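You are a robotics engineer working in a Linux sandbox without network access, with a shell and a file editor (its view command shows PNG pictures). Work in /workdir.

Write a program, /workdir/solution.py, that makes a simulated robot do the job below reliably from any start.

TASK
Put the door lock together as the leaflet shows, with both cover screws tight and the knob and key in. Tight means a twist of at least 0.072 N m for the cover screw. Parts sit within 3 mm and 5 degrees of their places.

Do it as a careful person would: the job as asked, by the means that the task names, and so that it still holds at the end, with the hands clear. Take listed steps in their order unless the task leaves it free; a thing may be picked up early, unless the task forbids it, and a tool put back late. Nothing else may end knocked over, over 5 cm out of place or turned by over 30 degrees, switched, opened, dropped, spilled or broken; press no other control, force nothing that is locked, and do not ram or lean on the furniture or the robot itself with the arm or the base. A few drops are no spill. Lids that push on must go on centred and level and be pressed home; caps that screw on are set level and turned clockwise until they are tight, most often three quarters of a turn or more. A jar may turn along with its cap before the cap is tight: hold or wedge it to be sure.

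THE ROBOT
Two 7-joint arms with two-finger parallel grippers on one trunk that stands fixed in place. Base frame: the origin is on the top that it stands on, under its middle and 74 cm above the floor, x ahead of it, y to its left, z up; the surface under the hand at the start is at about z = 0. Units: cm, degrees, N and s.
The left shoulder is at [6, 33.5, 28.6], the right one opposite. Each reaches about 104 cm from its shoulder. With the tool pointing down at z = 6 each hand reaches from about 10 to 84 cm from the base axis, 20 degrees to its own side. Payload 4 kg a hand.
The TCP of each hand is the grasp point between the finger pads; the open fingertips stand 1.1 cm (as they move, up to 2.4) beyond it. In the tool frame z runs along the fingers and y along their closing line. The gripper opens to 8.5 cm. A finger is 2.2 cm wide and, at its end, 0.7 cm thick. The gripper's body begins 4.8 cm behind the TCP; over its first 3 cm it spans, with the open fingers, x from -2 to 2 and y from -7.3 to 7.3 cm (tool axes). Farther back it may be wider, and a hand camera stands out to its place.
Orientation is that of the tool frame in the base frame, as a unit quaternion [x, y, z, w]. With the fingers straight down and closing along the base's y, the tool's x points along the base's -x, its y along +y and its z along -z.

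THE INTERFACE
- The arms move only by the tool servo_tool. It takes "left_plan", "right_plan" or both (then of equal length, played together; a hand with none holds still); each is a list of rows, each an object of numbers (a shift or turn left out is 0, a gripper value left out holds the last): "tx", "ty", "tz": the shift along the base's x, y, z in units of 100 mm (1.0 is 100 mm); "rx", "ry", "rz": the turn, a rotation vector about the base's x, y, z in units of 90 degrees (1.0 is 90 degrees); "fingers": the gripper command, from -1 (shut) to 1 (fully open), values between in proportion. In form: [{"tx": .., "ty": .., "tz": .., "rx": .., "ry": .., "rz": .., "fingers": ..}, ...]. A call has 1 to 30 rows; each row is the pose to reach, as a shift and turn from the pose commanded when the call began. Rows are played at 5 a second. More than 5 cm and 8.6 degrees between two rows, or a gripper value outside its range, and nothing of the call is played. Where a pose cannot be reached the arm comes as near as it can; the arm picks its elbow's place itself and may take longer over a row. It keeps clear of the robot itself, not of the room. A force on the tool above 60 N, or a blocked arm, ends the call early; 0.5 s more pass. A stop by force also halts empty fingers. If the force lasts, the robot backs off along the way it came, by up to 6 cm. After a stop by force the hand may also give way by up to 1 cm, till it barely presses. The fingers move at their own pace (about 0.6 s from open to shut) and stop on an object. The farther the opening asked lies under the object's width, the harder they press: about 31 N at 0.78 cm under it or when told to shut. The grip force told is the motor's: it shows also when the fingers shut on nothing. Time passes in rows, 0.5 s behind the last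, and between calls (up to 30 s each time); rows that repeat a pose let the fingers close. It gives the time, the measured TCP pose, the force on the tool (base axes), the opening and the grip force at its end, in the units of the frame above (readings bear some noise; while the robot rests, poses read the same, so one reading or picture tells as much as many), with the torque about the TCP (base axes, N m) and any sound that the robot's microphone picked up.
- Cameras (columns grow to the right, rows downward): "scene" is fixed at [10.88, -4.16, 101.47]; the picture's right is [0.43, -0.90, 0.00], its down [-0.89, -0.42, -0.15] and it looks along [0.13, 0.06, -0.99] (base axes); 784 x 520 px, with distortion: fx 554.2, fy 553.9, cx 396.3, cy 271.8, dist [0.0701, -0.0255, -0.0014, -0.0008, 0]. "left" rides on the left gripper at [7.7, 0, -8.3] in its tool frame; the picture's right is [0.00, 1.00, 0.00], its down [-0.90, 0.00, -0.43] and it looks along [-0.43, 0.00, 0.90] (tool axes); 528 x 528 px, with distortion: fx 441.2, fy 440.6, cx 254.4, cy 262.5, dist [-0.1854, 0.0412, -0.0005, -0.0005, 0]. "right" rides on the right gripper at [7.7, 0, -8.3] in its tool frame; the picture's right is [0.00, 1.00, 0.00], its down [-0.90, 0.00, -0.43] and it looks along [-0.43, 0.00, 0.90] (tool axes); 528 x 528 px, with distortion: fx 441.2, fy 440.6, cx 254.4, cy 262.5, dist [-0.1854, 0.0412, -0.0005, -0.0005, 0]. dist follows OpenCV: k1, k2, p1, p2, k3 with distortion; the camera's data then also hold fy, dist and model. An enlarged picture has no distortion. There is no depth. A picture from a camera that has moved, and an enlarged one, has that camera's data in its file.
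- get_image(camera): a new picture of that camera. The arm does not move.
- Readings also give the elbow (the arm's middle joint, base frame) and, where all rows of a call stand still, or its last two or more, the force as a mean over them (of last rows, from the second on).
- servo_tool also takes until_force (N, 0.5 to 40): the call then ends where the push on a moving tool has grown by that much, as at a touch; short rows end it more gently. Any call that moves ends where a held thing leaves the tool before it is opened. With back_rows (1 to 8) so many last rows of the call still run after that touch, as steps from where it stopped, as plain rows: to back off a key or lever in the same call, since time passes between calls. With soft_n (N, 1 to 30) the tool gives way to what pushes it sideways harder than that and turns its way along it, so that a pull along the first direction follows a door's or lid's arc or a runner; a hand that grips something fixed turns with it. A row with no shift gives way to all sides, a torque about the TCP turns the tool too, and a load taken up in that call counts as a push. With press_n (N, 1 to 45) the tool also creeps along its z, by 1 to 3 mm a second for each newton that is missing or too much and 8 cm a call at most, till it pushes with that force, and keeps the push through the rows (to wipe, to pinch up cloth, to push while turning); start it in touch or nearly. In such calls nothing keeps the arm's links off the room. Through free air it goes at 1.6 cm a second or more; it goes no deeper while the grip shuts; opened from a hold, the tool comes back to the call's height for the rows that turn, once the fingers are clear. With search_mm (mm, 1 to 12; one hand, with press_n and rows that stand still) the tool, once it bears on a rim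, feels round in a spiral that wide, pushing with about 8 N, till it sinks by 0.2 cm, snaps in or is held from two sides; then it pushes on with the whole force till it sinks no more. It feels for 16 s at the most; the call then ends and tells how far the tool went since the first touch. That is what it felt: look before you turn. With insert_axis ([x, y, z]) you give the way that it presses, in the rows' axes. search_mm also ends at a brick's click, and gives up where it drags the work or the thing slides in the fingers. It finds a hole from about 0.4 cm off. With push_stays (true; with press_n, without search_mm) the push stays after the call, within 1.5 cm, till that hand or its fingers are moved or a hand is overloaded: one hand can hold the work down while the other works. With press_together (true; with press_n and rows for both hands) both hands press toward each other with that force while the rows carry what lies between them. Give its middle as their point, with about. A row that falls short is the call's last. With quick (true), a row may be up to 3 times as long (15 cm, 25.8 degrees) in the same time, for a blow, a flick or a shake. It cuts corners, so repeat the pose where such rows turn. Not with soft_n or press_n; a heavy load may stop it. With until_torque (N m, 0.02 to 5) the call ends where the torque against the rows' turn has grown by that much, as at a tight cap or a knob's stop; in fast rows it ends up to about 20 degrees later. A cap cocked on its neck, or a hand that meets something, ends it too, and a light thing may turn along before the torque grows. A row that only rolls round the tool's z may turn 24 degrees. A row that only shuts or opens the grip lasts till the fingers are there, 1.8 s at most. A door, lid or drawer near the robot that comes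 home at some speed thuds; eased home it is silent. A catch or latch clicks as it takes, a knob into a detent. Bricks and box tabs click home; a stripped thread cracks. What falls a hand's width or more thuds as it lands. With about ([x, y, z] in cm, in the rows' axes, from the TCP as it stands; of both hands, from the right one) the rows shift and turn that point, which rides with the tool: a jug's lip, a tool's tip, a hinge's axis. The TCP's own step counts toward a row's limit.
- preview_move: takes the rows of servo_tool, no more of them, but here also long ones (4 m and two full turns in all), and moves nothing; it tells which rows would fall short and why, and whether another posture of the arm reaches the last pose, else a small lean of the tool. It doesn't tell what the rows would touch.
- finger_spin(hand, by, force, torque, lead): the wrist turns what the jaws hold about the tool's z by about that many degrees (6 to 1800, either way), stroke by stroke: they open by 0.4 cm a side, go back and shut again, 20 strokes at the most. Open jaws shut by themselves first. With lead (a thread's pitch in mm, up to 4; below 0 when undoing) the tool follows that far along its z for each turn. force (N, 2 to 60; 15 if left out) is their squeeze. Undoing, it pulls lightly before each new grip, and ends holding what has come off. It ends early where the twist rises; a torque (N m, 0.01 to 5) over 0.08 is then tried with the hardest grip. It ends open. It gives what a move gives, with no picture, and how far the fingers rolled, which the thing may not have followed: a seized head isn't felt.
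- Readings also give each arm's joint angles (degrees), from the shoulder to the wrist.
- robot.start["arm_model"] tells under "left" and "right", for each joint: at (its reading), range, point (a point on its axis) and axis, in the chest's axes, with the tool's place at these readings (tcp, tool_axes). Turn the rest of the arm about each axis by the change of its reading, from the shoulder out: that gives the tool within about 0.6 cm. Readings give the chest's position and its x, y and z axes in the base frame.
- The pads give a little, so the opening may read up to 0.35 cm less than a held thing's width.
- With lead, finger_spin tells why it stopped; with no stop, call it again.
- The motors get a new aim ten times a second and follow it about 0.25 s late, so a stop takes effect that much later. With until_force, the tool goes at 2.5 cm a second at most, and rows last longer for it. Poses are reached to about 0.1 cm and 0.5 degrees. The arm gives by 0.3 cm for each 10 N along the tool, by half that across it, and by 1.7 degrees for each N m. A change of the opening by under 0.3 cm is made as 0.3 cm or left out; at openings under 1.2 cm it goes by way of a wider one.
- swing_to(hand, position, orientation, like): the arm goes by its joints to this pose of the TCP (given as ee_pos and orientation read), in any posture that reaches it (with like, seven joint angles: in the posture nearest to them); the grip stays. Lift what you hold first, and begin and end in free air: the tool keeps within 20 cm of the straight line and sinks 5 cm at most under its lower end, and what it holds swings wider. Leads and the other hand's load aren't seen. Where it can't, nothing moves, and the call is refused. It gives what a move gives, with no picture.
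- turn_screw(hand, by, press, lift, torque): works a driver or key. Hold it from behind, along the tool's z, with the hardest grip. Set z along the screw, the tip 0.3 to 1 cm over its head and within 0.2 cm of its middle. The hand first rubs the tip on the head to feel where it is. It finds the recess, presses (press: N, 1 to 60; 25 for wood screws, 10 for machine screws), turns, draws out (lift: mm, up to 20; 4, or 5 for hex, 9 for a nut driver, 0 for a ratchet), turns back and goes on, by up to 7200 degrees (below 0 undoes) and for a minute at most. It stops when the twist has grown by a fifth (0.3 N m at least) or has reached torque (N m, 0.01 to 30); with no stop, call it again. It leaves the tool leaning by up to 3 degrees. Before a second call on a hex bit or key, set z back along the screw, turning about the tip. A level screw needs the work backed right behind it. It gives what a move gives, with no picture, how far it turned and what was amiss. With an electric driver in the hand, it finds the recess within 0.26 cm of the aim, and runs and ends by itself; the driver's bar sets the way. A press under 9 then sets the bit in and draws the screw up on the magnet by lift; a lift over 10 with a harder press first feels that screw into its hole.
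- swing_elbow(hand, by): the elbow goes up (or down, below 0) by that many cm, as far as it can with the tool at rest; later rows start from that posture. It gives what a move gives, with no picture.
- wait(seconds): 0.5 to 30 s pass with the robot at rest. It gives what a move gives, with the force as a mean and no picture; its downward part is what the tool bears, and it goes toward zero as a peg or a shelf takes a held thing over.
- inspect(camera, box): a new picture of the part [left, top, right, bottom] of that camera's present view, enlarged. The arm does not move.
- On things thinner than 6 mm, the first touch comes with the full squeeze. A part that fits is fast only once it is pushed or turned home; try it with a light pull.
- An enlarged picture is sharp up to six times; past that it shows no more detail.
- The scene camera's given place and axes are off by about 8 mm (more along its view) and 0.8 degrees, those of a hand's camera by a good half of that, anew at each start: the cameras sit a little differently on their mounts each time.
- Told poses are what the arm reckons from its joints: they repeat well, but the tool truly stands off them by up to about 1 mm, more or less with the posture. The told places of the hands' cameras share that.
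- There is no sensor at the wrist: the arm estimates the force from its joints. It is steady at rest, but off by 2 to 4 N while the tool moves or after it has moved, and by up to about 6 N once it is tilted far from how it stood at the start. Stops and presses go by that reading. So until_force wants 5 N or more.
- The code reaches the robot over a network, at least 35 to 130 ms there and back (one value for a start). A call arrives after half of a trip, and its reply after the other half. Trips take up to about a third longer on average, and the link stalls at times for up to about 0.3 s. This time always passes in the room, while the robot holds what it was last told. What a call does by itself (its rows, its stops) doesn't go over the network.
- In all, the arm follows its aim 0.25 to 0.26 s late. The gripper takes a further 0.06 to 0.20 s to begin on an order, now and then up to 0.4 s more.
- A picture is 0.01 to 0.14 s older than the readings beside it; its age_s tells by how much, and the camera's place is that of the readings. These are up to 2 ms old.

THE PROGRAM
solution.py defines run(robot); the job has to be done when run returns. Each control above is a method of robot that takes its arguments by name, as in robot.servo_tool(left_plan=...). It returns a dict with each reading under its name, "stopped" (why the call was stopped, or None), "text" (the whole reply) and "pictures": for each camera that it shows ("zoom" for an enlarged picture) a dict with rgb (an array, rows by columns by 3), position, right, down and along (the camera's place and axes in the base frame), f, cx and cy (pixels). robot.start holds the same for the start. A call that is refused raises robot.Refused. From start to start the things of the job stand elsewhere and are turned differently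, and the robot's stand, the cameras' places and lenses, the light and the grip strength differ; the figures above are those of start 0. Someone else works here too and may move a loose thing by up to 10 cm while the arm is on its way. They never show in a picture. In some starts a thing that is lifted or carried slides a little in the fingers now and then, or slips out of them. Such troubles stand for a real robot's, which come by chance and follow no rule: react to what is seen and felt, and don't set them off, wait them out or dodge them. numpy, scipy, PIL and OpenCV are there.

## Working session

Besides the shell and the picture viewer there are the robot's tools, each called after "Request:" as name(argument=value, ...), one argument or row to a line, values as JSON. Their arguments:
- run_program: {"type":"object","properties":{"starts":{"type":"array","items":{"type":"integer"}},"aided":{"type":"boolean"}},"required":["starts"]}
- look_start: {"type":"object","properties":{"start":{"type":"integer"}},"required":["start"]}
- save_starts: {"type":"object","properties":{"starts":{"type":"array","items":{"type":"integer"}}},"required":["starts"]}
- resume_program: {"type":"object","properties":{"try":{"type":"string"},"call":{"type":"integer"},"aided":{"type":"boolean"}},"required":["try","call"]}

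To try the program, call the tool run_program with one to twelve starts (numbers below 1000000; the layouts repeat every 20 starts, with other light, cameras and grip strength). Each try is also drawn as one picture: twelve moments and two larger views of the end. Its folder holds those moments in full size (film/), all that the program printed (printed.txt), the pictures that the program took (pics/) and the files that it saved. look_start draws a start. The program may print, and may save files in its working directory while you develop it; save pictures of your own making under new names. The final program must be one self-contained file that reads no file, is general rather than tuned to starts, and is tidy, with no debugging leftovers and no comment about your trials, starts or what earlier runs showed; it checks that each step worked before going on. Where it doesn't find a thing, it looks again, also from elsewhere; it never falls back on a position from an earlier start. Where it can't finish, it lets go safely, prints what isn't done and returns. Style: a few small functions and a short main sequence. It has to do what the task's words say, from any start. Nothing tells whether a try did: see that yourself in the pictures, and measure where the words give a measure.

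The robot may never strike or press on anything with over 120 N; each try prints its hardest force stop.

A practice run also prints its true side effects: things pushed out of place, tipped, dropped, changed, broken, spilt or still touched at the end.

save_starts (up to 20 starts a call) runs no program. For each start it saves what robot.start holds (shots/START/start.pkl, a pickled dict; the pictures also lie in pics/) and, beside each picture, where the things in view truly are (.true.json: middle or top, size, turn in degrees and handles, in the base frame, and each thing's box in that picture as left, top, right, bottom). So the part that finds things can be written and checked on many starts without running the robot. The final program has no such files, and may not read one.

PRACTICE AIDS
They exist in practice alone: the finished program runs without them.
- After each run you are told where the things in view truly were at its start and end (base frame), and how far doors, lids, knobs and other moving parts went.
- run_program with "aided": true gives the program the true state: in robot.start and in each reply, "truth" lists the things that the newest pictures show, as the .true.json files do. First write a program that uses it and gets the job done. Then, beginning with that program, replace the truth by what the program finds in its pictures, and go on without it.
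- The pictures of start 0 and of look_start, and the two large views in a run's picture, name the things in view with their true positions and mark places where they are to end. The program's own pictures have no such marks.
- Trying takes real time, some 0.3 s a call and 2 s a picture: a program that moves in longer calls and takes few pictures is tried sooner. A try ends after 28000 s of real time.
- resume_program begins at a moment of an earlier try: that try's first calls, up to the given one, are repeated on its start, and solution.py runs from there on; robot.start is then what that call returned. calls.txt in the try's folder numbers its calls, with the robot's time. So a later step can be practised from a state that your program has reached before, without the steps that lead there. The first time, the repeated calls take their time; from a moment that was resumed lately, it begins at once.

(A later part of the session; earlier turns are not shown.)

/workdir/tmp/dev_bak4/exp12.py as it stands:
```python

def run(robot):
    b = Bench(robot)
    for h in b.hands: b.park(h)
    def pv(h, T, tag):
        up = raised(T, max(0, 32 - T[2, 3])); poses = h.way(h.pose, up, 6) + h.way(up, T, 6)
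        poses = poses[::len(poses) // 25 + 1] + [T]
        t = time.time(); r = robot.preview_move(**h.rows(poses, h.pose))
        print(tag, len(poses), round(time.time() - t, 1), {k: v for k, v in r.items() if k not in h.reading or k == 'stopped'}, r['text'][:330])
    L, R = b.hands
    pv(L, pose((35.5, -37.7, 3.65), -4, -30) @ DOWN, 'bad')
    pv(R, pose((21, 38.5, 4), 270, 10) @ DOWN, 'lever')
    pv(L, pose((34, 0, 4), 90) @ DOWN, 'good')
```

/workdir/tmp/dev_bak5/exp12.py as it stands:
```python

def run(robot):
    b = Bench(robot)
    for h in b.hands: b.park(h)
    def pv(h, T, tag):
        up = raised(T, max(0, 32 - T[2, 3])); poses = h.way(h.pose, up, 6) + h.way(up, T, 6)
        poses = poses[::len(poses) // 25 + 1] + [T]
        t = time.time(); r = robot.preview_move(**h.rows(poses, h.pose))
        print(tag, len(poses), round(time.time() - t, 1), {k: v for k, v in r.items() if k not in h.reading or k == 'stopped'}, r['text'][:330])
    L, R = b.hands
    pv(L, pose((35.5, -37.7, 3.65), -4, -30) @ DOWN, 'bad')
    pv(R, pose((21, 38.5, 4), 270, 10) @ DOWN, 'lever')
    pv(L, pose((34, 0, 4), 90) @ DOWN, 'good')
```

```bash
cd /workdir && cat dev/g_finding.py dev/h_handling.py
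```

```text
# ---------------------------------------------------------------- finding things

LOOKOUTS = [(33, 8), (33, 33), (33, -8), (44, -20), (33, -33), (44, 20), (24, 20), (24, -20), (44, 44), (44, -44)]
SEARCH_RANGE = 24
CALIBRATION_VIEWS = [(-100, 30, 24), (-80, -15, 22), (0, 5, 26), (80, -15, 22), (100, 30, 21)]
LEVEL = (0.3, 0.3, 0.3, 1, 1, 2)
LOOSE = (0.3, 0.3, 0.5, 5, 5, 4)
AT_REST = (0.3, 0.3, 0.08, 0.1, 0.1, 4)
LYING = (0.3, 0.3, 0.005, 0.1, 0.1, 4)
DRIFT = (0.2, 0.2, 0.1, 0.05, 0.05, 0.4)
STANDING = (0.08, 0.08, 0.4, 2, 2, 0.1)
GLIMPSED, SEEN, CLEARLY_SEEN = 0.53, 0.62, 0.72


def go_above(bench, x, y):
    """Takes the nearer hand's camera high above this place and returns the hand."""
    hand = bench.hands[int(y < 0)]
    bench.work_with(hand)
    bench.travel(hand, hand.aiming_at(np.array([x, y, 0]), HIGH + 11, 90 * hand.sign, 25.5))
    return hand


def find_case(bench):
    shape = bench.case.shape
    for x, y in LOOKOUTS:
        view = bench.look(go_above(bench, x, y))
        for _, guess in search(shape, view, pose((x, y, BOARD_TOP)), 22, range(0, 360, 3), 0.25, 2):
            found, share = locate(shape, view, [raised(guess, z) for z in (-0.8, 0, 0.8)], 1, [-1.5, 0, 1.5], LEVEL)
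            if share > 0.6:
                return bench.lay_out(pose(found[:3, 3], heading(found[:, 0])))
    raise Unfinished("the lock case was not found")


def calibrate(bench, hand):
    """Finds how the camera sits on the hand, and where the case lies, from several views of the case."""
    bench.work_with(hand)
    case, corners, sights = bench.case, level(rectangle(-5, 5, -7, 7), 1.5), []
    for turn, pitch, distance in CALIBRATION_VIEWS:
        yaw = heading(case.middle - hand.shoulder) + 180 + hand.sign * turn
        hand.play(bench.route(hand, hand.aiming_at(case.middle, distance, yaw, pitch)))
        view = View(hand.picture(), hand.mount)
        found, share = locate(case.shape, view, [raised(case.pose, z) for z in np.linspace(-1.6, 1.6, 9)], 2.5,
                              [-1, 0, 1], LEVEL)
        if share > 0.6:
            sights.append((view.told, carry(inv(view.camera) @ found, corners)))
    if len(sights) < 4:
        raise Unfinished("the case was not seen well enough")

    def misfit(values):
        lying = carry(case.pose @ pose(values[6:9], values[9]), corners)
        return np.ravel([carry(told @ motion(values[:6]), seen) - lying for told, seen in sights])

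    values = least_squares(misfit, np.zeros(10)).x
    hand.mount = motion(values[:6])
    case.pose = hand.case_pose = case.pose @ pose(values[6:9], values[9])


def register(bench, hand):
    """Measures anew where the lock lies for this hand in its present posture."""
    if norm((hand.pose - bench.case.pose)[:2, 3]) > 13:
        return
    landmark, view = bench.landmark, bench.look(hand)
    found, share = best_fit([refine(landmark.shape, view, landmark.pose, DRIFT, 0.12),
                             locate(landmark.shape, view, [landmark.pose], 0.5, [0], DRIFT)])
    if share > 0.55:
        bench.case.pose = hand.case_pose = found @ inv(landmark.pose) @ bench.case.pose


def recognise(bench, part, view, guess, slack, span):
    """Poses of the part within slack and a span of turns from the guess: each with how well the picture bears it
    out, and with a handicap if it is not a pose at rest."""
    def at_rest(frame):
        return *refine(part.shape, view, bench.rested(part, frame), AT_REST), 0

    if part.tiny and not on_its_side(guess):
        return [(*refine(part.shape, view, raised(guess, z), STANDING, 0.15), 0) for z in (0, 0.2, 0.4, 0.6)]
    (_, near), = search(part.shape, view, guess, slack, part.turns(guess, 0.08, span), 0.08, 1,
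                        colour_scores if part.tiny else edge_scores)
    if part.tiny:
        (_, near), = search(part.shape, view, near, 0.4, range(-6, 7, 3), 0.03)
        found, share = refine(part.shape, view, near, LYING, 0.08)
        (score, _), = search(part.shape, view, found, 0.08, [0], 0.08, 1, colour_scores)
        return [(found, max(share - 0.1, (share + score) / 2), 0)]
    resting, leaning = at_rest(near), refine(part.shape, view, near, LOOSE)
    if not part.flat:
        return [resting, (*leaning, 0.25)]
    if max(resting[1], leaning[1]) < CLEARLY_SEEN:
        leaning = rock(part.shape, view, leaning, LOOSE)
    return [resting, at_rest(leaning[0]), (*leaning, 0.1)]


def examine(bench, hand, part, guess, slack, enough=SEEN):
    """Takes a close look for the part within slack of the guess: its pose, or None, and how clearly it was seen."""
    view = bench.look(hand, carry(guess, part.shape.skin), slack)
    fits = recognise(bench, part, view, guess, slack, 16)
    share, others = max(share - handicap for _, share, handicap in fits), []
    if share < CLEARLY_SEEN or part.name == "follower":
        others += recognise(bench, part, view, guess, slack + 0.5, 360)
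    if part.name == "dead bolt" and 0.4 < share < 0.8:
        for roll in (90, 180, 270):
            rolled = guess @ pose(part.shape.middle, pitch=roll) @ shift(*-part.shape.middle)
            others += recognise(bench, part, view, rolled, slack + 0.5, 30)
    fits += [(found, share, handicap + 0.05) for found, share, handicap in others]
    for found, share, _ in sorted(fits, key=lambda fit: fit[2] - fit[1]):
        if share > enough and has_room(bench, part, found) and not is_edge_on(part, view, found):
            return found, share
    return None, 0.0


def is_edge_on(part, view, frame):
    """Whether a flat part that leans like this would show too little of its face to be told from any straight edge."""
    eye = carry(inv(frame), view.camera[:3, 3]) - part.shape.middle
    return part.flat and abs(eye[2]) < 0.45 * norm(eye) and tipped(part.nearest_rest(frame), frame) > 6


def has_room(bench, part, frame):
    """Whether the part could lie there: in its seat or holder, or else without being inside something."""
    if any(norm((bench.case.pose @ place - frame)[:3, 3]) < 0.7 for place in (part.seat, part.home)
           if place is not None):
        return True
    doubtful = [part, bench.leaflet, bench.board, *(other for other in bench.parts.values() if other.tiny)]
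    return (bench.clearance(part.shape, frame, doubtful) > (-0.2 if part.tiny else -0.4)
            and bench.settle(part, frame, [bench.board]) < 0.7)


def matches(bench, part, view, rest, reach):
    """The scores and poses of the best matches for a part that lies like this, within reach below the camera."""
    cell, found = min(0.2, 0.1 + 0.02 * part.shape.radius), []
    tall = np.ptp(carry(rest, part.shape.skin)[:, 2]) > 1.2 * part.shape.radius
    tiles = 3 if tall and reach > 12 else 1
    for tile in itertools.product((2 * np.arange(tiles) + 1 - tiles) * reach / tiles, repeat=2):
        offset = view.camera[:2, 3] + tile - carry(rest, part.shape.middle)[:2]
        found += search(part.shape, view, shift(*offset, bench.case.pose[2, 3]) @ rest, reach / tiles,
                        part.turns(rest, cell), cell, reach // 2 // tiles ** 2 + 1,
                        colour_scores if part.tiny else edge_scores)
    return [(score, frame) for score, frame in found if score > (0.55 if part.tiny else 0.15)]


def ways_to_lie(part, astray):
    """The poses to try for a part, each with how far from the camera. A part that has gone astray may lie on any
    side, on top of other things or, if it is flat, against them."""
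    rests = part.rests + [raised(rest, 2) for rest in part.rests] if astray else part.rests[:1]
    if part.name == "dead bolt":
        rests += [pose((0, 0, -1), roll=12), pose((0, 0, 1.2), roll=-15)]
    leaning = itertools.product((1, 3), range(-75, 76, 25), (-20, 0, 20)) if astray and part.flat else []
    return ([(rest, SEARCH_RANGE) for rest in rests]
            + [(pose((0, 0, z), 0, pitch, roll) @ shift(*-part.shape.middle), 10) for z, pitch, roll in leaning])


def candidates(bench, part, view, astray):
    """Likely poses of a part, the best first and one for each place."""
    eye, places = view.camera[:3, 3], []
    found = [fit for rest, reach in ways_to_lie(part, astray) for fit in matches(bench, part, view, rest, reach)]
    if part.home is not None and norm((bench.case.pose @ part.home)[:2, 3] - eye[:2]) < SEARCH_RANGE:
        yield bench.case.pose @ part.home
    for _, frame in sorted(found, key=lambda fit: -fit[0]):
        ray = eye - carry(frame, part.shape.middle)
        height = bench.settle(part, frame, None if astray else [bench.board], ray / ray[2])
        frame = shift(*height * ray / ray[2]) @ frame
        skin = carry(frame, part.shape.skin)
        if (abs(height) < 1.3 and not is_edge_on(part, view, frame) and (astray or has_room(bench, part, frame))
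                and all(norm(skin - other).max() > 0.3 for other in places)
                and len(in_sight(skin, eye, view.screens, part.shape)) > 0.4 * len(skin)):
            places.append(skin)
            yield frame


def is_a_twin(bench, part, frame, doubt=0.15):
    """Whether what was seen at this pose, with this doubt of its height, is another part that looks the same."""
    offs = [thing.middle - carry(frame, part.shape.middle) for thing in bench.known() if thing is not part]
    return any(norm(off[:2]) < 0.5 and abs(off[2]) < doubt for off in offs)


def sightings(bench, hand, part, picture, astray):
    """Examines the likely places of a part in the hand's picture: poses and how clearly it was seen, the best first."""
    seen, view = [], View(picture, hand.mount, bench.screens(hand))
    view.ignore_known_edges()
    for guess in itertools.islice(candidates(bench, part, view, astray), 8 if astray or part.tiny else 4):
        found, share = examine(bench, hand, part, guess, 0.8)
        if found is not None and not is_a_twin(bench, part, found, 1.0):
            seen.append((found, share))
            if share > (0.85 if astray and part.flat else CLEARLY_SEEN):
                break
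    return sorted(seen, key=lambda sighting: -sighting[1])


def survey(bench):
    """Looks over the table from one place after another till all parts are found, or no place is left."""
    for x, y in LOOKOUTS:
        if all(part.frame is not None for part in bench.parts.values()):
            return
        hand, unseen = go_above(bench, x, y), []
        picture = hand.picture()
        for part in sorted(bench.parts.values(), key=lambda part: part.tiny):
            if part.tiny and part.frame is not None and not has_room(bench, part, part.pose):
                part.frame = None
            if part.frame is None and not (part.tiny and any(other.tiny for other in unseen)):
                part.pose = next((found for found, _ in sightings(bench, hand, part, picture, astray=False)), None)
                unseen += [part] * (part.frame is None)


def look_closely(bench, hand, part, guess):
    """Looks for a part at this pose from near by, from up to three sides: its pose, or None."""
    middle = carry(guess, part.shape.middle)
    views = [hand.aiming_at(middle, distance, heading(middle - hand.shoulder) + 180 + hand.sign * turn, 10)
             for distance in (21, 28, 36) for turn in (-90, 90, 0)]
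    free = [tool for tool in views
            if max(hand.strains([tool])) < 1 and bench.clearance(gripper_shape(FULL_OPENING), tool) > 1.5]
    for tool in free[:3]:
        bench.travel(hand, tool, FULL_OPENING)
        register(bench, hand)
        found, _ = examine(bench, hand, part, guess, 1.0)
        if found is not None and not is_a_twin(bench, part, found):
            return found
    return None


def look_for(bench, part, lookouts):
    """Finds a part that has gone astray, from one place after another. What is in doubt gets a close look, or two."""
    refuted = []
    for x, y in lookouts:
        hand = go_above(bench, x, y)
        for found, share in sightings(bench, hand, part, hand.picture(), astray=True)[:3]:
            middle = carry(found, part.shape.middle)
            if sum(norm(middle - other) < 1 for other in refuted) < 2:
                sure = share > CLEARLY_SEEN and not part.flat
                part.pose = found if sure else look_closely(bench, hand, part, found)
                if part.frame is not None:
                    return
                refuted.append(middle)
    raise Unfinished(f"the {part.name} was not found")


# ---------------------------------------------------------------- choosing a grip

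SPARE_SPOTS = [(-6, 14), (2, 14), (-6, 23), (1, 23), (11, 23)]
LEANS_AFTER_RIGHTING = np.array([33, 27, 40])
EASY_ENOUGH = 3.2
ROOM_TO_GRIP, ROOM_TO_LET_GO = 1.6, 0.45
SQUEEZES = [(0, ROOM_TO_GRIP, 0.3), (0.3, 0.9, 0.2), (0.6, 0.9, 0.05), (1, 0.6, -0.05)]  # cost, opening, clearance


@dataclasses.dataclass
class Move:
    """A way to take a part and bring it to a goal (case frame)."""
    cost: float
    hand: Hand
    hold: Hold
    yaw: float
    lean: float
    goal: np.ndarray = None
    opening: float = FULL_OPENING

    def tool(self, frame):
        return self.hold.tool(frame, self.yaw, self.lean)


def room_at(bench, part, hold, tool, opening):
    """How freely the gripper comes down to this pose."""
    gripper = gripper_shape(round(opening, 1))
    return min(bench.clearance(gripper, raised(tool, height), [part]) for height in (0.35 * hold.low, 1, 2.5, 5))


def effort(hand, tool):
    """A cost that grows steeply as the arm's joints near their limits at this pose."""
    strain = max(*hand.strains([tool, raised(tool, 8)]), 0.7)
    stretched = max(hand.strains([raised(tool, 22)])) > 1.3
    return strain + 10 * max(0, strain - 0.92) + 0.5 * stretched if strain < 1.04 else np.inf


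def setbacks(part, hand, hold, tool):
    """A cost for a grip that is like the ones that have failed at this place."""
    offs = [(other is hand, way is hold, as_six(inv(missed) @ tool)) for other, way, missed in part.missed]
    return sum(0.4 * same_hold + 1.5 * (same_hand and norm(off[3:]) < 25)
               for same_hand, same_hold, off in offs if norm(off[:3]) < 3)


def moves(bench, part, start, goals, aside):
    """The moves from start to one of the goals (cost, pose) that the arms can reach, with the tool's two poses."""
    for hold, hand in itertools.product(part.holds, bench.hands if goals else []):
        if not hold.suits(start) or hold.rough and not aside:
            continue
        turn = tipped(start, goals[0][1])
        leans = turn - LEANS_AFTER_RIGHTING if turn > 40 else hold.leans
        for yaw, lean in itertools.product(hold.headings(start), leans):
            taking = hold.tool(start, yaw, lean)
            least = effort(hand, taking)
            fixed = (abs(lean - leans[0]) / 80 + norm(start[:3, 3] - hand.shoulder) / 300
                     + 0.3 * (hold.rough + hold.low) + setbacks(part, hand, hold, taking))
            for onward, goal in goals if least < np.inf else []:
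                setting = bench.case.pose @ goal @ inv(start) @ taking
                cost = (max(least, effort(hand, setting)) + norm((setting @ hand.eye - bench.case.pose)[:2, 3]) / 50
                        + abs(hand.posture(taking)[6] - hand.posture(setting)[6]) / 1500)
                if cost < np.inf:
                    yield Move(fixed + cost + onward, hand, hold, yaw, lean, goal), taking, setting


def sees_it(bench, move, part, start):
    """Whether the hand's camera has a free view of a small part while the fingers come down to it."""
    eye = (raised(move.tool(start), 2) @ move.hand.eye)[:3, 3]
    point = carry(raised(start, -0.1), [part.shape.middle])
    return not part.tiny or len(in_sight(point, eye, bench.screens(move.hand)[:-1], part.shape)) > 0


def plan(bench, part, start, goals, aside=False):
    """The easiest move of the part from start to one of the goals for which the gripper has room, or None."""
    options = sorted(moves(bench, part, start, goals, aside), key=lambda option: option[0].cost)
    for penalty, extra, margin in SQUEEZES:
        cramped = set()
        for move, taking, setting in options:
            width = move.hold.width
            if (id(taking) in cramped or room_at(bench, part, move.hold, taking, width + extra) < margin
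                    or room_at(bench, part, move.hold, taking, width - 0.3) < -0.1
                    or not sees_it(bench, move, part, start)):
                cramped.add(id(taking))
            elif room_at(bench, part, move.hold, setting, width + ROOM_TO_LET_GO) > min(margin, 0.05):
                return dataclasses.replace(move, cost=move.cost + penalty, opening=width + extra)
    return None


def free_places(bench, part, rest):
    """Places on the board (case frame) with room for the part to lie in this rest."""
    for (x, y), yaw in itertools.product(SPARE_SPOTS, range(0, 360, 45)):
        place = pose((x, y, 0), yaw) @ shift(*-carry(rest, part.shape.middle)[:2]) @ rest
        frame = bench.case.pose @ place
        if (bench.clearance(part.shape, frame, [part, bench.board]) > 1.5
                and bench.clearance(part.shape, raised(frame, 0.4), [part]) > 0.3):
            yield place


def stages(bench, part, rest, goals, aside=False):
    """The best free places (cost, pose) from which the part, laid there in this rest, can go on to the goals."""
    places = [(move.cost, place) for place in (free_places(bench, part, rest) if goals else [])
              if (move := plan(bench, part, bench.case.pose @ place, goals, aside))]
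    return sorted(places, key=lambda stage: stage[0])[:24]


def detours(bench, part, goals):
    """Lists of places to lay the part down on, each a move farther from the goals, and at last any free places.
    A flat part that is turned over is righted by way of its last rest."""
    present = part.nearest_rest(part.pose)
    places = stages(bench, part, present, goals) or stages(bench, part, part.rests[0], goals)
    yield places
    for rest in [part.rests[-1], present] if part.flat and on_its_side(present) else [present]:
        places = stages(bench, part, rest, places, aside=True)
        yield places
    yield [(2, place) for place in free_places(bench, part, raised(part.pose, 0.3 - part.skin[:, 2].min()))]


def next_move(bench, part):
    """The part's next move: to its seat, or else to a place that allows a better grip. None if there is none."""
    goals = [(0, goal) for goal in part.goals()]
    direct = plan(bench, part, part.pose, goals)
    if direct and direct.cost < EASY_ENOUGH:
        return direct
    detour = next(filter(None, (plan(bench, part, part.pose, places, aside=True)
                                for places in detours(bench, part, goals))), None)
    return min(filter(None, (direct, detour)), key=lambda move: move.cost, default=None)
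```

```bash
cd /workdir && cat dev/i_moves.py dev/j_steps.py dev/z_main.py
```

```text
# ---------------------------------------------------------------- picking and placing

HELD = (0.15, 0.06, 0.04, 1, 2, 1.5)
SLIPPED = (0.3, 0.1, 0.3, 6, 8, 3)
FACE_ON = (0.1, 0.1, 0.02, 0.3, 0.3, 3)


def reach_down(hand, grip, beyond):
    """Lowers the open fingers to the grip, or up to beyond it, and tells whether they got there."""
    for _ in range(2):
        hand.creep([raised(grip, -beyond)])
        if hand.pose[2, 3] < grip[2, 3] + 0.2:
            return True
    return False


def approach(bench, part, move):
    """Brings the open fingers by sight just above the part: how far above its grip, or None if that fails."""
    hand, grip = move.hand, move.tool(part.pose)
    clear = part.skin[:, 2].max() - carry(grip, gripper_shape(round(move.opening, 1)).skin)[:, 2].min() + 0.8
    if not bench.travel(hand, raised(grip, clear + 5), move.opening):
        return None
    for slack in (2.0, 0.5):
        middle, aimed = part.middle, move.tool(part.pose)
        found, _ = examine(bench, hand, part, part.pose, slack, GLIMPSED)
        part.pose = None if found is None or is_a_twin(bench, part, found) else found
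        if part.frame is None or norm(part.middle - middle) > 1.2 or angle_between(move.tool(found), aimed) > 15:
            return None
        hand.move(raised(move.tool(part.pose), clear), step=1.5)
    return clear


def pick(bench, part, move):
    """Takes hold of the part and tells whether that worked."""
    hand, hold, planned = move.hand, move.hold, move.tool(part.pose)
    if clear := approach(bench, part, move):
        if reach_down(hand, move.tool(part.pose), 0.3 * hold.low):
            hand.set_opening(0)
            if hold.fits(hand.opening):
                hand.load, hand.hold = part, hold
                part.hand_to(hand)
                part.frame = shift(y=-carry(part.frame, hold.pinch)[1]) @ part.frame
                return True
        let_go(bench, hand, move.opening, clear)
    part.missed.append((hand, hold, planned))
    return False


def let_go(bench, hand, opening, rise):
    if hand.load:
        hand.load.hand_to(bench.case)
        hand.load = None
    hand.set_opening(opening)
    hand.move(raised(hand.pose, rise), step=1.0)


def fit_in_fingers(hand, view):
    """The pose of the held part, which may have slid or tipped in the fingers, and the share of edges met."""
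    part = hand.load
    if part.tiny:
        return locate_face_on(part.shape, view, part.pose, 0.5, range(-9, 10, 3), FACE_ON)
    pivot = hand.pose @ shift(*carry(part.frame, hand.hold.pinch))
    freedom = np.array([1, 1, 1, 1, 1, 1 if part.period == 360 else 0.05])
    found, share = best_fit(refine(part.shape, view, part.pose, HELD * freedom, reach, pivot) for reach in (0.12, 0.3))
    if share > 0.7:
        return found, share
    slides = itertools.product((-0.3, 0, 0.3), [0], (0, 0.4), (-12, 0, 12) if part.period == 360 else [0],
                               (-10, 0, 10), [0])
    starts = [pivot @ motion(slide) @ inv(pivot) @ found for slide in slides]
    slid = best_fit(refine(part.shape, view, start, SLIPPED * freedom, 0.3, pivot) for start in starts)
    return slid if slid[1] > share + 0.15 else (found, share)


def measure(bench, hand):
    """Measures the lock and the held part from the same place."""
    part = hand.load
    if not part.hides_lock:
        register(bench, hand)
    found, share = fit_in_fingers(hand, bench.look(hand, part.skin, 0.8))
    if share > 0.4:
        part.pose = found


def tool_for(bench, hand, goal, *offset):
    """The tool's pose that has its load at this offset from a goal."""
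    return bench.case.pose @ shift(*offset) @ goal @ inv(hand.load.frame)


def best_goal(bench, hand, goals):
    """The goal to which the hand brings its load most easily."""
    def cost(goal):
        tool = tool_for(bench, hand, goal)
        room = room_at(bench, hand.load, hand.hold, tool, hand.opening + ROOM_TO_LET_GO)
        return effort(hand, tool) + norm(as_six(inv(hand.pose) @ tool)[3:]) / 600 - 3 * min(room, 0.3)

    return min(goals, key=cost)


def line_up(bench, hand, goal, x, y, height):
    """Brings the load by sight to this offset from the goal."""
    for _ in range(3):
        bench.bring(hand, tool_for(bench, hand, goal, x, y, height + 1.5))
        measure(bench, hand)
        if hand.is_at(tool_for(bench, hand, goal, x, y, height + 1.5)):
            break
    hand.move(tool_for(bench, hand, goal, x, y, height), step=0.5)
    measure(bench, hand)
    hand.move(tool_for(bench, hand, goal, x, y, height), step=0.5)


def is_at(bench, part, goal):
    """Whether the part is at this pose (case frame)."""
    goal = bench.case.pose @ goal
    off, axes = part.middle - carry(goal, part.shape.middle), (goal - part.pose)[:3, 0 if part.period == 360 else 2:3]
    return norm(off[:2]) < part.play[0] and abs(off[2]) < part.play[1] and np.degrees(norm(axes.T).max()) < 3.5


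def height_over(bench, hand, goal):
    return (hand.pose - tool_for(bench, hand, goal))[2, 3]


def tap_around(bench, hand, goal, radius):
    """Taps the load down at spots around the goal, farther out along the camera's line of sight, till it goes in."""
    centre, gaze = np.zeros(2), (inv(bench.case.pose) @ hand.pose @ hand.eye)[:2, 2]
    stretch = np.eye(2) + np.outer(gaze, gaze)
    for tap in [centre, *circle(0, 0, radius, 7)[[0, 3, 6, 2, 5, 1, 4]] @ stretch]:
        height, spot = height_over(bench, hand, goal), centre + tap
        if height < 0.08:
            break
        hand.creep([tool_for(bench, hand, goal, *spot, height + 0.3)], force=10)
        hand.creep([tool_for(bench, hand, goal, *spot, -0.15)])
        if height_over(bench, hand, goal) < height - 0.15:
            centre = spot


def lower(bench, hand, goal, radius):
    """Lowers the load to the goal, and searches within radius for the way in where it meets something."""
    hand.creep([tool_for(bench, hand, goal, *offset) for offset in [*hand.load.way_in, (0, 0, -0.1)]])
    if not hand.load.hides_lock:
        return tap_around(bench, hand, goal, radius)
    for _ in range(3):
        if height_over(bench, hand, goal) > 0.03:
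            hand.feel_in()


def entry_height(bench, part, goal, x=0.0, y=0.0, lowest=0.0):
    """How high over a goal, at this offset, the part is clear of everything."""
    return next((height for height in np.arange(lowest + 0.3, 9, 0.1)
                 if bench.clearance(part.shape, bench.case.pose @ shift(x, y, height) @ goal, [part]) > 0.2), 9)


def set_down(bench, hand, goal):
    """Lays the held part down where no fit is needed."""
    part = hand.load
    entry = entry_height(bench, part, goal)
    bench.bring(hand, tool_for(bench, hand, goal, 0, 0, entry + 1.2))
    hand.creep([tool_for(bench, hand, goal, 0, 0, -0.3 if hand.hold.rough else -0.05)])
    let_go(bench, hand, hand.opening + ROOM_TO_GRIP, entry + 5.5)
    part.pose = bench.rested(part, part.pose)


def place(bench, hand, goals):
    """Brings the held part to one of the goals and lets go."""
    part = hand.load
    goal, (x, y, lowest) = best_goal(bench, hand, goals), [*part.way_in, (0, 0, 0)][0]
    entry = entry_height(bench, part, goal, x, y, lowest)
    for radius in (0.12, 0.2, 0.09, 0.16):
        line_up(bench, hand, goal, x, y, entry)
        room = bench.clearance(gripper_shape(round(hand.opening, 1)), tool_for(bench, hand, goal), [part])
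        if part.tiny and room < -0.1:
            raise Unfinished(f"the {part.name} sits too deep in the fingers")
        aim = raised(goal, max(0.0, 0.1 - room)) if part.tiny else goal
        lower(bench, hand, aim, radius)
        measure(bench, hand)
        if is_at(bench, part, aim) and height_over(bench, hand, aim) < (0.15 if part.hides_lock or part.tiny else 0.25):
            let_go(bench, hand, hand.hold.width + ROOM_TO_LET_GO, entry + 4)
            part.pose = bench.rested(part, part.pose)
            return
        hand.move(raised(hand.pose, entry - height_over(bench, hand, goal)), step=0.5)
    raise Unfinished(f"the {part.name} does not go in")


# ---------------------------------------------------------------- the steps of the job

SCREW_LENGTH, DRIVEN_TIP = 2.2, 3.12


def places_around(bench, spot, turn=0):
    """Where to look from for a part last seen at this spot, with another order for each turn."""
    near = spot[:2] + np.roll([(0, 0), *circle(0, 0, 6, 3)], -turn, axis=0)
    return [*near[:3], bench.case.middle[:2], *np.roll(LOOKOUTS, -turn, axis=0)]


def clear_around(bench, part):
    """Puts the knob in its holder if it stands close to the part, and tells whether it did."""
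    knob = bench.parts["knob"]
    if (part is knob or knob.frame is None or norm(knob.middle - part.middle) > 12
            or is_at(bench, knob, knob.home) or is_at(bench, knob, knob.seat)):
        return False
    seat, knob.seat = knob.seat, knob.home
    fit(bench, knob)
    knob.seat = seat
    return True


def take(bench, part):
    """Finds the part and picks it up; returns the move that it is picked up for."""
    lookouts = LOOKOUTS
    for attempt in range(10):
        if part.frame is None:
            look_for(bench, part, lookouts)
        lookouts = places_around(bench, part.middle, attempt)
        move = next_move(bench, part)
        if (not move or attempt > 2) and clear_around(bench, part):
            continue
        if not move:
            part.frame = None
            continue
        bench.work_with(move.hand)
        if part.hides_lock:
            bench.travel(move.hand, raised(bench.case.pose @ move.goal @ inv(part.pose) @ move.tool(part.pose), 2))
            register(bench, move.hand)
        if pick(bench, part, move):
            return move
    raise Unfinished(f"the {part.name} could not be picked up")


def find_fallen(bench, hand):
    """Finds the part that has left the hand: in its seat, if it fell there, or else wherever it lies."""
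    part, seat = hand.load, bench.case.pose @ hand.load.seat
    spot, over_seat = part.middle, norm((part.pose - seat)[:2, 3]) < 2
    let_go(bench, hand, hand.hold.width + ROOM_TO_GRIP, 2)
    part.frame = None
    if over_seat:
        part.pose = look_closely(bench, hand, part, seat)
    if part.frame is None:
        look_for(bench, part, places_around(bench, spot))


def find_square(bench, hand):
    """Measures, over the bare board, how the square spindle of the held knob is turned."""
    knob, spindle = hand.load, spindle_shape()
    for x, y in ((0, 14), (-4, 20), (4, 12)):
        goal = best_goal(bench, hand, [pose((x, y, 4), yaw) for yaw in range(0, 360, 30)])
        bench.bring(hand, tool_for(bench, hand, goal))
        measure(bench, hand)
        view = View(hand.picture(carry(knob.pose, spindle.skin), 0.6), hand.mount)
        found, share = best_fit(locate(spindle, view, [knob.pose], 0.6, range(turn, turn + 15, 3), LYING)
                                for turn in range(0, 90, 15))
        if share > 0.55:
            knob.pose = knob.pose @ pose(yaw=heading((inv(knob.pose) @ found)[:, 0]))
            return


def check_seat(bench, hand, part):
    """Looks where the part lies that has just been let go; if it is not clearly in its seat, looks again."""
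    expected = part.frame
    register(bench, hand)
    part.pose, share = examine(bench, hand, part, bench.case.pose @ expected, 0.5)
    if share < SEEN or not is_at(bench, part, part.seat):
        part.frame = None
        part.pose = look_closely(bench, hand, part, bench.case.pose @ expected)


def deliver(bench, move):
    """Brings the held part to its seat. If it does not go in, it is laid back, to be taken in another way."""
    hand, part = move.hand, move.hand.load
    origin, grip = inv(bench.case.pose) @ part.pose, hand.pose
    try:
        if part.name == "knob":
            find_square(bench, hand)
        place(bench, hand, part.goals())
        check_seat(bench, hand, part)
    except Unfinished:
        part.missed.append((hand, move.hold, grip))
        set_down(bench, hand, origin)


def fit(bench, part):
    """Brings a part to its seat, by way of a new grip if need be, and sees that it lies there."""
    for _ in range(10):
        move = take(bench, part)
        try:
            if norm((move.goal - part.seat)[:2, 3]) > 1:
                set_down(bench, move.hand, move.goal)
            else:
                deliver(bench, move)
        except Dropped:
            find_fallen(bench, move.hand)
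        if part.frame is not None and is_at(bench, part, part.seat):
            part.frame = part.seat
            return
    raise Unfinished(f"the {part.name} could not be fitted")


def tighten(bench, hand, screw):
    """Runs a screw down with the driver in the hand, till the clutch lets go with the head on the cover."""
    head = best_goal(bench, hand, [screw.seat @ pose((0, 0, SCREW_LENGTH), yaw) for yaw in range(0, 360, 20)])
    for _ in range(4):
        line_up(bench, hand, head, 0, 0, 0.6)
        tight = hand.run_driver()
        measure(bench, hand)
        down = (inv(bench.case.pose) @ hand.load.pose)[2, 3] < DRIVEN_TIP
        hand.move(raised(hand.pose, 2.5), step=1.0)
        if tight and down:
            return
    raise Unfinished(f"{screw.name} is not tight")


def drive_screws(bench):
    """Takes the driver, tightens both screws and puts it back where it stood."""
    driver = bench.parts["driver"]
    hand = take(bench, driver).hand
    stood = inv(bench.case.pose) @ driver.pose
    for name in ("screw 1", "screw 2"):
        tighten(bench, hand, bench.parts[name])
    place(bench, hand, [stood @ pose(yaw=-wrap(heading(stood[:, 0]), 90))])


def look_around(bench):
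    find_case(bench)
    for hand in bench.hands:
        calibrate(bench, hand)
    bench.parts["knob"].frame = None
    survey(bench)


def put_cover_on(bench):
    fit(bench, bench.parts["cover"])
    bench.landmark = bench.parts["cover"]


def job(bench):
    """The steps in the leaflet's order: what is to be done, and the function that does it."""
    def fitting(*names):
        return [(name, functools.partial(fit, bench, bench.parts[name])) for name in names]

    return [("finding the parts", functools.partial(look_around, bench)),
            *fitting("dead bolt", "lever 1", "lever 2", "lever 3", "follower", "latch"),
            ("cover", functools.partial(put_cover_on, bench)), *fitting("screw 1", "screw 2"),
            ("tightening", functools.partial(drive_screws, bench)), *fitting("knob", "key")]


def withdraw(bench):
    """Lays down what a hand still holds, and takes both hands away from the work."""
    for hand in bench.hands:
        with contextlib.suppress(Dropped):
            if hand.load:
                hand.creep([raised(hand.pose, bench.case.pose[2, 3] - hand.load.skin[:, 2].min() - BOARD_TOP)])
        if hand.load:
            let_go(bench, hand, hand.opening + ROOM_TO_GRIP, 5)
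    for hand in bench.hands:
        bench.park(hand)


def run(robot):
    bench = Bench(robot)
    steps = job(bench)
    try:
        while steps:
            steps[0][1]()
            del steps[0]
        print("The lock is put together.")
    except (Unfinished, Dropped, robot.Refused) as trouble:
        print(f"Stopped: {trouble}. Not done: {', '.join(name for name, _ in steps)}.")
    withdraw(bench)
```

```bash
cd /workdir && cat dev/debug.py | head -90; cat dev/exp12.py; ls runs/038_start6; wc -l runs/038_start6/log.txt
```

```text
import pickle, time, os, sys, traceback
np.set_printoptions(suppress=True, linewidth=200)
LOG = open('log.txt','a', buffering=1)
PREVIEW_UNCOUNTED = 0
class Counter:
    n = 0; t = 0
    def __init__(s, r): s._r = r; s.start = r.start; s.Refused = r.Refused
    def __getattr__(s, k):
        f = getattr(s._r, k)
        def g(**a):
            Counter.n += 1
            try: r = f(**a)
            except s.Refused as e: log('  REFUSED', k, str(e)[:150]); raise
            if k == 'preview_move':
                if 'short' in r['text']: log('  PREVIEW', r['text'][:170])
                Counter.n -= PREVIEW_UNCOUNTED; return r
            Counter.t = r.get('t', Counter.t); Counter.last = r
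            if r.get('stopped'): log('  STOP', k, str(r['stopped'])[:90])
            return r
        return g
def log(*a): print(f'[{Counter.n}]', *a, file=LOG)
def six(F): return ' '.join(f'{v:.2f}' for v in as_six(F)[:3]) + ' | ' + ' '.join(f'{v:.1f}' for v in as_six(F)[3:])
def dump(name, v, **more):
    pickle.dump(dict(mount=v.mount, pic=v.picture, **more), open(name+'.pkl','wb'))
def _wrap(owner, name, after):
    old = owner[name] if isinstance(owner, dict) else getattr(owner, name)
    def new(*a, **k):
        r = old(*a, **k); after(r, *a, **k); return r
    if isinstance(owner, dict): owner[name] = new
    else: setattr(owner, name, new)
def _moved(h, T, what):
    e = as_six(inv(T)@h.pose); d = int(np.abs(h.read('joint angles')-h.posture(h.pose)).max())
    if norm(e[:3]) > .25 or norm(e[3:]) > 1 or d > 45: log(what, h.side[0], np.round(T[:3,3],1), 'err %.2f %.1f'%(norm(e[:3]),norm(e[3:])), h.read('joint angles').round().astype(int), 'drift', d)
G = globals(); B = [None]; FITS = []
_wrap(Bench, 'travel', lambda r, b, h, T, *a, **k: _moved(h, T, 'travel'))
def _refined(r, shape, view, frame, *a, **k): FITS.append((shape, [view], frame, r))
_wrap(G, 'refine', _refined)
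def _keep(tag):
    if not os.path.isdir('fits'): os.mkdir('fits')
    names = {id(t.shape): t.name for t in B[0].things}; by = {}
    for shape, views, start, (F, s) in FITS:
        for v in views:
            d = by.setdefault(id(v), dict(mount=v.mount, pic=v.picture, fits=[], screens=[(names.get(id(a), 'fingers'), p, m) for a, p, m in v.screens], opening=[h.opening for h in B[0].hands], case=B[0].case.pose, w=min(B[0].hands, key=lambda h: norm(h.pose[:3, 3] - v.told[:3, 3])).opening))
            d['fits'].append((names.get(id(shape)), start, F, s))
    for i, d in enumerate(by.values()):
        pic = dict(d['pic']); pic['png'] = cv2.imencode('.png', pic.pop('rgb'))[1]; d['pic'] = pic
        pickle.dump(d, open(f'fits/{Counter.n:03d}_{tag}{i}.pkl', 'wb'))
    S = [s for *_, (F, s) in FITS]; FITS.clear()
    return ' '.join(f'{s:.2f}' for s in S) if len(S) < 3 else f'{S[0]:.2f} ({len(S)}: {max(S):.2f}) {S[-1]:.2f}'
def _examined(r, b, h, part, guess, *a):
    FITS[:] = [f for f in FITS if f[0] is part.shape]; sh = _keep('ex'); r, q = r
    log('examine', part.name, h.side[0], sh, six(inv(b.case.pose) @ (guess if r is None else r)), 'NO' if r is None else '%.2f' % q)
_wrap(G, 'examine', _examined)
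_old_measure = measure
def measure(b, h, *a, **k):
    FITS.clear(); c0, f0 = b.case.pose, h.load.frame; part = h.load
    r = _old_measure(b, h, *a, **k)
    log('measure', _keep('me'), 'hand', six(inv(f0) @ part.frame), ' off', six(inv(b.case.pose @ part.seat) @ part.pose), 'w %.2f' % h.opening)
    return r
_wrap(G, 'next_move', lambda r, b, part: log('PLAN', part.name, six(inv(b.case.pose) @ part.pose), '->', *((r.goal[:2, 3].round(1), r.hand.side, 'hold', [id(x) for x in part.holds].index(id(r.hold)), np.round([r.yaw, r.lean, r.opening, r.cost], 1)) if r else ['NONE'])))
_wrap(G, 'pick', lambda r, b, part, *a: log('pick', r, 'w', [round(h.opening, 2) for h in b.hands]))
_old_open = Hand.set_opening
def _open(h, w):
    _old_open(h, w)
    if w == 0: log('shut', h.opening, h.read('grasp_force'))
Hand.set_opening = _open
_old_creep = Hand.creep
def _creep(h, T, *a, **k):
    s = h.pose; r = _old_creep(h, T, *a, **k); d = B[0].case.pose[:3, :3].T @ (h.pose - T[-1])[:3, 3]
    log('creep %.2f' % (s - T[-1])[2, 3], r, 'left', d.round(2), 'F', h.read('ft_force')); return r
Hand.creep = _creep
_old_feel = Hand.feel_in
def _feel(h):
    s = h.pose; _old_feel(h); log('feel went', (h.pose - s)[:3, 3].round(2), 'F', h.read('ft_force'))
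Hand.feel_in = _feel
_wrap(Hand, 'run_driver', lambda r, h: log('driver', r, h.reading['stopped'], h.reading.get('heard')))
_old_fallen = find_fallen
def find_fallen(b, h):
    log('DROPPED', h.load.name, six(inv(b.case.pose) @ h.load.pose), 'w', h.opening, h.reading.get('heard')); return _old_fallen(b, h)
_old_register = register
def register(b, h):
    FITS.clear(); c0 = b.case.pose; r = _old_register(b, h); log(' reg', _keep('rg'), six(inv(c0) @ b.case.pose)); return r
def save(b, tag):
    st = dict(n=Counter.n, start=START[0], mounts=[(h.mount, h.case_pose) for h in b.hands], landmark=b.landmark.name, loads=[h.load and h.load.name for h in b.hands],
              things={t.name: (t.frame, getattr(t.holder, 'name', getattr(t.holder, 'side', None))) for t in b.things}, reading={k: v for k, v in Counter.last.items() if k != 'pictures'})
    pickle.dump(st, open(f'state_{tag}.pkl', 'wb')); log('=====', tag, 't', Counter.t); FITS.clear()
START = [None]
def begin(robot):
    """A bench, from the saved state named in /workdir/resume.txt when this is a resumed try."""
import random
DROPS = {}
_old_bring = Bench.bring
def _bring(b, h, T):
    """dev only: the first carry of a chosen part ends with opened fingers"""
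    share = DROPS.pop(h.load.name, None)
    if share is None or h.hold.rough: return _old_bring(b, h, T)
    if share < 1:
        if not h.can_follow(route := b.route(h, T)): return _old_bring(b, h, T)
        h.play(route[:max(2, int(share * len(route)))])
    else: _old_bring(b, h, T)
    log('LETTING FALL', h.load.name, six(inv(b.case.pose) @ h.load.pose))
    h.play([h.pose], h.opening + 1.2)
Bench.bring = _bring
def run(robot):
    b, done = begin(robot)
    rng = random.Random(int(abs(robot.start['left_ee_pos'][0]) * 1000) + int(open('/workdir/seed.txt').read()))
    for n in open('/workdir/drops.txt').read().strip().split(','):
        n, p = n.split(':')
        if rng.random() < float(p): DROPS[n] = 1 if rng.random() < .6 else rng.uniform(.3, .8)
    steps = [(n.replace(' ', ''), f) for n, f in job(b)]
    if done: steps = steps[[n for n, _ in steps].index(done) + 1:]
    last = open('/workdir/last.txt').read().strip()
    try:
        for n, f in steps:
            f(); save(b, n)
            if n == last: break
        print('done')
    except (Unfinished, Dropped) as e:
        print('unfinished', n, repr(e)); log('unfinished', n, repr(e)); return
    for h in b.hands: b.park(h)
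calls.txt
film
film.png
fits
log.txt
pics
printed.txt
solution.py
state_findingtheparts.pkl
34 runs/038_start6/log.txt
```

```bash
cd /workdir && cut -c1-190 runs/038_start6/log.txt | tail -90
```

```text
[43] examine dead bolt l 0.74 (72: 0.88) 0.50 -16.66 18.98 1.65 | -130.7 -123.8 0.0 0.84
[44] examine follower l 0.74 (4: 0.87) 0.87 4.57 23.56 -0.03 | 0.0 0.0 51.4 0.87
[45] examine latch l 0.92 (3: 0.92) 0.89 14.46 16.63 -0.06 | -0.0 0.0 17.6 0.92
[46] examine knob l 0.23 (4: 0.24) 0.24 13.50 -4.50 0.30 | 0.0 0.0 0.0 NO
[47] examine knob l 0.17 (4: 0.31) 0.26 11.78 -2.19 0.80 | 0.0 0.0 -7.5 NO
[48] examine knob l 0.60 (4: 0.76) 0.76 11.50 -9.13 -0.00 | -0.0 0.0 1.3 0.64
[49] examine knob l 0.27 (4: 0.30) 0.26 -14.45 22.53 -1.00 | 0.0 0.0 -7.5 NO
[50] examine screw 1 l 0.81 17.47 7.03 0.16 | 54.5 69.2 -61.9 0.80
[51] examine screw 2 l 0.29 0.72 17.12 14.70 0.16 | -76.0 55.2 86.4 NO
[52] examine screw 2 l 0.31 0.75 16.63 16.17 0.16 | -76.0 55.2 86.4 NO
[57] examine screw 2 l 0.38 0.19 13.16 21.33 0.16 | 51.4 70.8 -58.4 NO
[65] examine screw 2 r 0.72 13.60 -17.04 0.16 | -27.3 79.4 31.0 0.73
[65] ===== findingtheparts t 124.7
[65] PLAN dead bolt -16.66 18.98 1.65 | -130.7 -123.8 0.0 -> [ 1.8 23. ] right hold 3 [176.7  63.    3.5   6.8]
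[69] examine dead bolt r 0.80 (3: 0.86) 0.70 -16.77 18.85 1.63 | -130.0 -124.5 0.0 0.80
[71] examine dead bolt r 0.81 (3: 0.85) 0.77 -16.75 19.12 1.61 | 132.2 122.2 -0.0 0.81
[73] creep 2.20 True left [ 0.01  0.08 -0.02] F [ 1.4 -0.6  5.3]
[74] shut 2.59 42.7
[74] pick True w [8.51, 2.59]
[78]   STOP servo_tool stopped in row 8 (right hand): the force on the tool changed by as much as was asked; the 
[78] creep 1.82 False left [0.01 0.06 0.41] F [-0.7  0.2 -0.7]
[80] PLAN dead bolt 1.85 23.06 9.20 | -69.4 -69.2 69.2 -> [ 4.9 11.1] right hold 6 [179.6  50.    4.2   2.9]
[85] examine dead bolt r 0.40 (105: 0.86) 0.23 0.01 23.03 9.15 | -69.4 69.8 -69.3 0.86
[87] examine dead bolt r 0.74 (102: 0.86) 0.27 0.02 23.02 9.26 | -69.4 70.1 -69.2 0.86
[90] creep 9.73 True left [-0.04 -0.04  0.01] F [ 0.7 -0.3  4.9]
[91] shut 2.59 42.9
[91] pick True w [8.51, 2.59]
[92]   PREVIEW right hand would fall short: row 17 (row 17: joint 2, 6 at its end (1 is at the shoulder); short by 0.8 cm and 0.0 degrees; no clear posture reaches the last pose from he
[94]   STOP servo_tool stopped in row 21 (right hand): the arm was blocked (forearm on something outside); the co
[94] travel r [34.9  8.5  3.4] err 29.37 2.0 [ -4 108 -78  83 139 -78 -50] drift 238
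[95]   PREVIEW right hand would fall short: row 21 (row 21: joint 2, 6 at its end (1 is at the shoulder); short by 0.7 cm and 0.0 degrees; no clear posture reaches the last pose from he
[96]   STOP servo_tool stopped in row 13 (right hand): the arm was blocked (hand on something outside); the comma
[96] travel r [34.9  8.5  3.4] err 27.75 0.6 [ -3 109 -76  82 139 -80 -50] drift 238
[96] unfinished deadbolt Unfinished('the arm cannot bring the dead bolt to its place')
```

View /workdir/runs/038_start6/film.png

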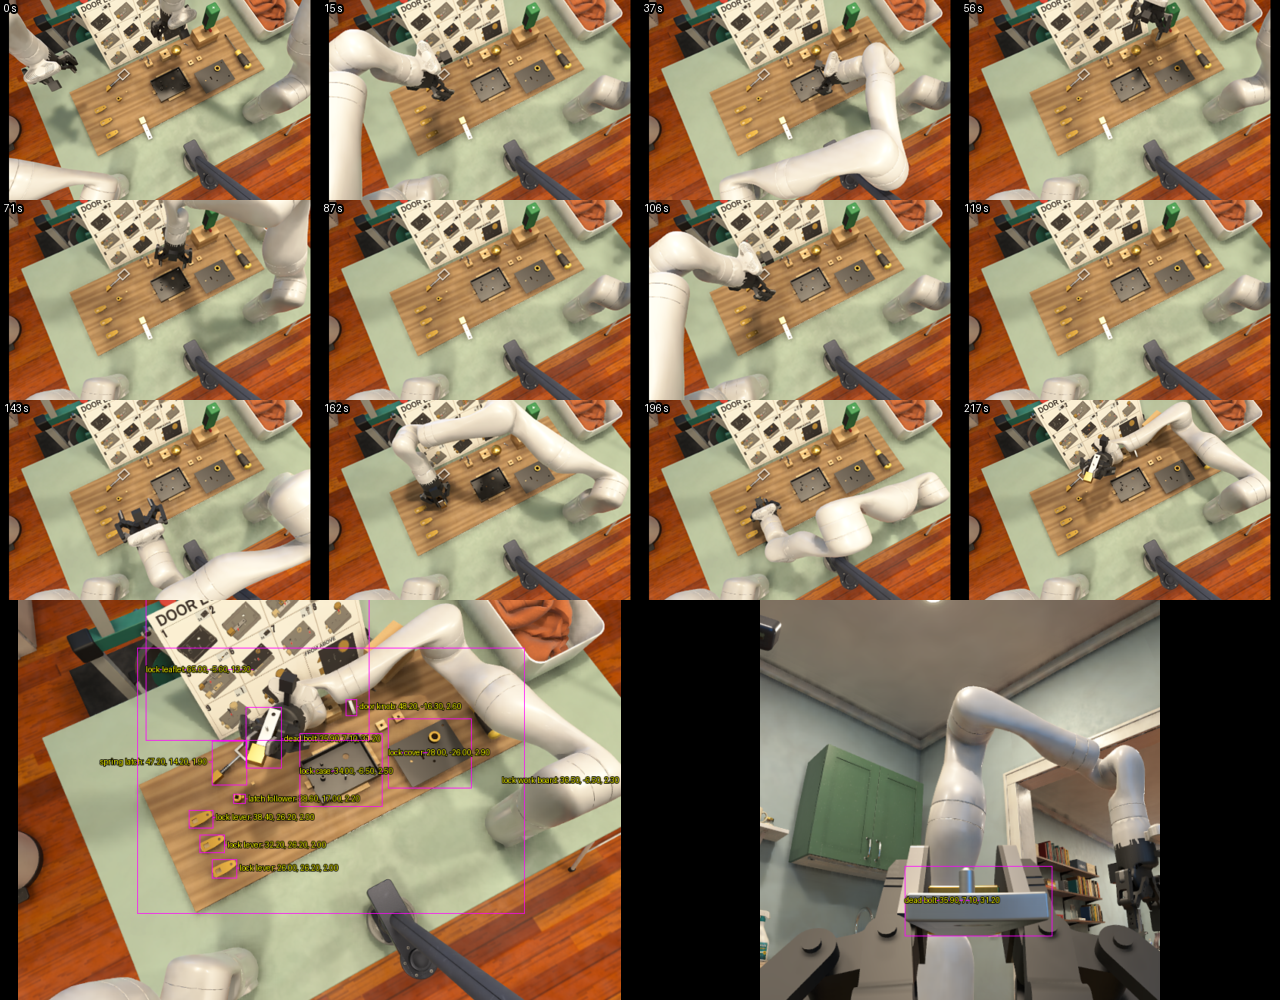

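```bash
cd /workdir && head -12 runs/038_start6/log.txt | cut -c1-200; tail -32 runs/038_start6/calls.txt | cut -c1-260; cat runs/038_start6/printed.txt; ls shots | head -30
```

```text
[43] examine dead bolt l 0.74 (72: 0.88) 0.50 -16.66 18.98 1.65 | -130.7 -123.8 0.0 0.84
[44] examine follower l 0.74 (4: 0.87) 0.87 4.57 23.56 -0.03 | 0.0 0.0 51.4 0.87
[45] examine latch l 0.92 (3: 0.92) 0.89 14.46 16.63 -0.06 | -0.0 0.0 17.6 0.92
[46] examine knob l 0.23 (4: 0.24) 0.24 13.50 -4.50 0.30 | 0.0 0.0 0.0 NO
[47] examine knob l 0.17 (4: 0.31) 0.26 11.78 -2.19 0.80 | 0.0 0.0 -7.5 NO
[48] examine knob l 0.60 (4: 0.76) 0.76 11.50 -9.13 -0.00 | -0.0 0.0 1.3 0.64
[49] examine knob l 0.27 (4: 0.30) 0.26 -14.45 22.53 -1.00 | 0.0 0.0 -7.5 NO
[50] examine screw 1 l 0.81 17.47 7.03 0.16 | 54.5 69.2 -61.9 0.80
[51] examine screw 2 l 0.29 0.72 17.12 14.70 0.16 | -76.0 55.2 86.4 NO
[52] examine screw 2 l 0.31 0.75 16.63 16.17 0.16 | -76.0 55.2 86.4 NO
[57] examine screw 2 l 0.38 0.19 13.16 21.33 0.16 | 51.4 70.8 -58.4 NO
[65] examine screw 2 r 0.72 13.60 -17.04 0.16 | -27.3 79.4 31.0 0.73
65 126.1 s inspect
66 142.6 s swing_to
67 143.0 s preview_move
68 146.2 s servo_tool
69 146.3 s inspect
70 147.9 s servo_tool
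71 148.1 s inspect
72 149.2 s servo_tool
73 151.6 s servo_tool
74 152.8 s servo_tool
75 153.1 s preview_move
76 158.1 s servo_tool
77 159.2 s servo_tool
78 161.7 s servo_tool
79 163.0 s servo_tool
80 164.8 s servo_tool
81 169.5 s servo_tool
82 173.1 s swing_to
83 173.3 s preview_move
84 175.7 s servo_tool
85 175.8 s inspect
86 180.8 s servo_tool
87 180.9 s inspect
88 185.5 s servo_tool
89 190.6 s servo_tool
90 194.6 s servo_tool
91 195.7 s servo_tool
92 198.2 s preview_move
93 203.8 s servo_tool
94 212.9 s servo_tool
95 213.4 s preview_move
96 216.5 s servo_tool
unfinished deadbolt Unfinished('the arm cannot bring the dead bolt to its place')
0
1
10
11
12
13
14
15
16
17
18
19
2
3
4
5
6
7
8
9
```

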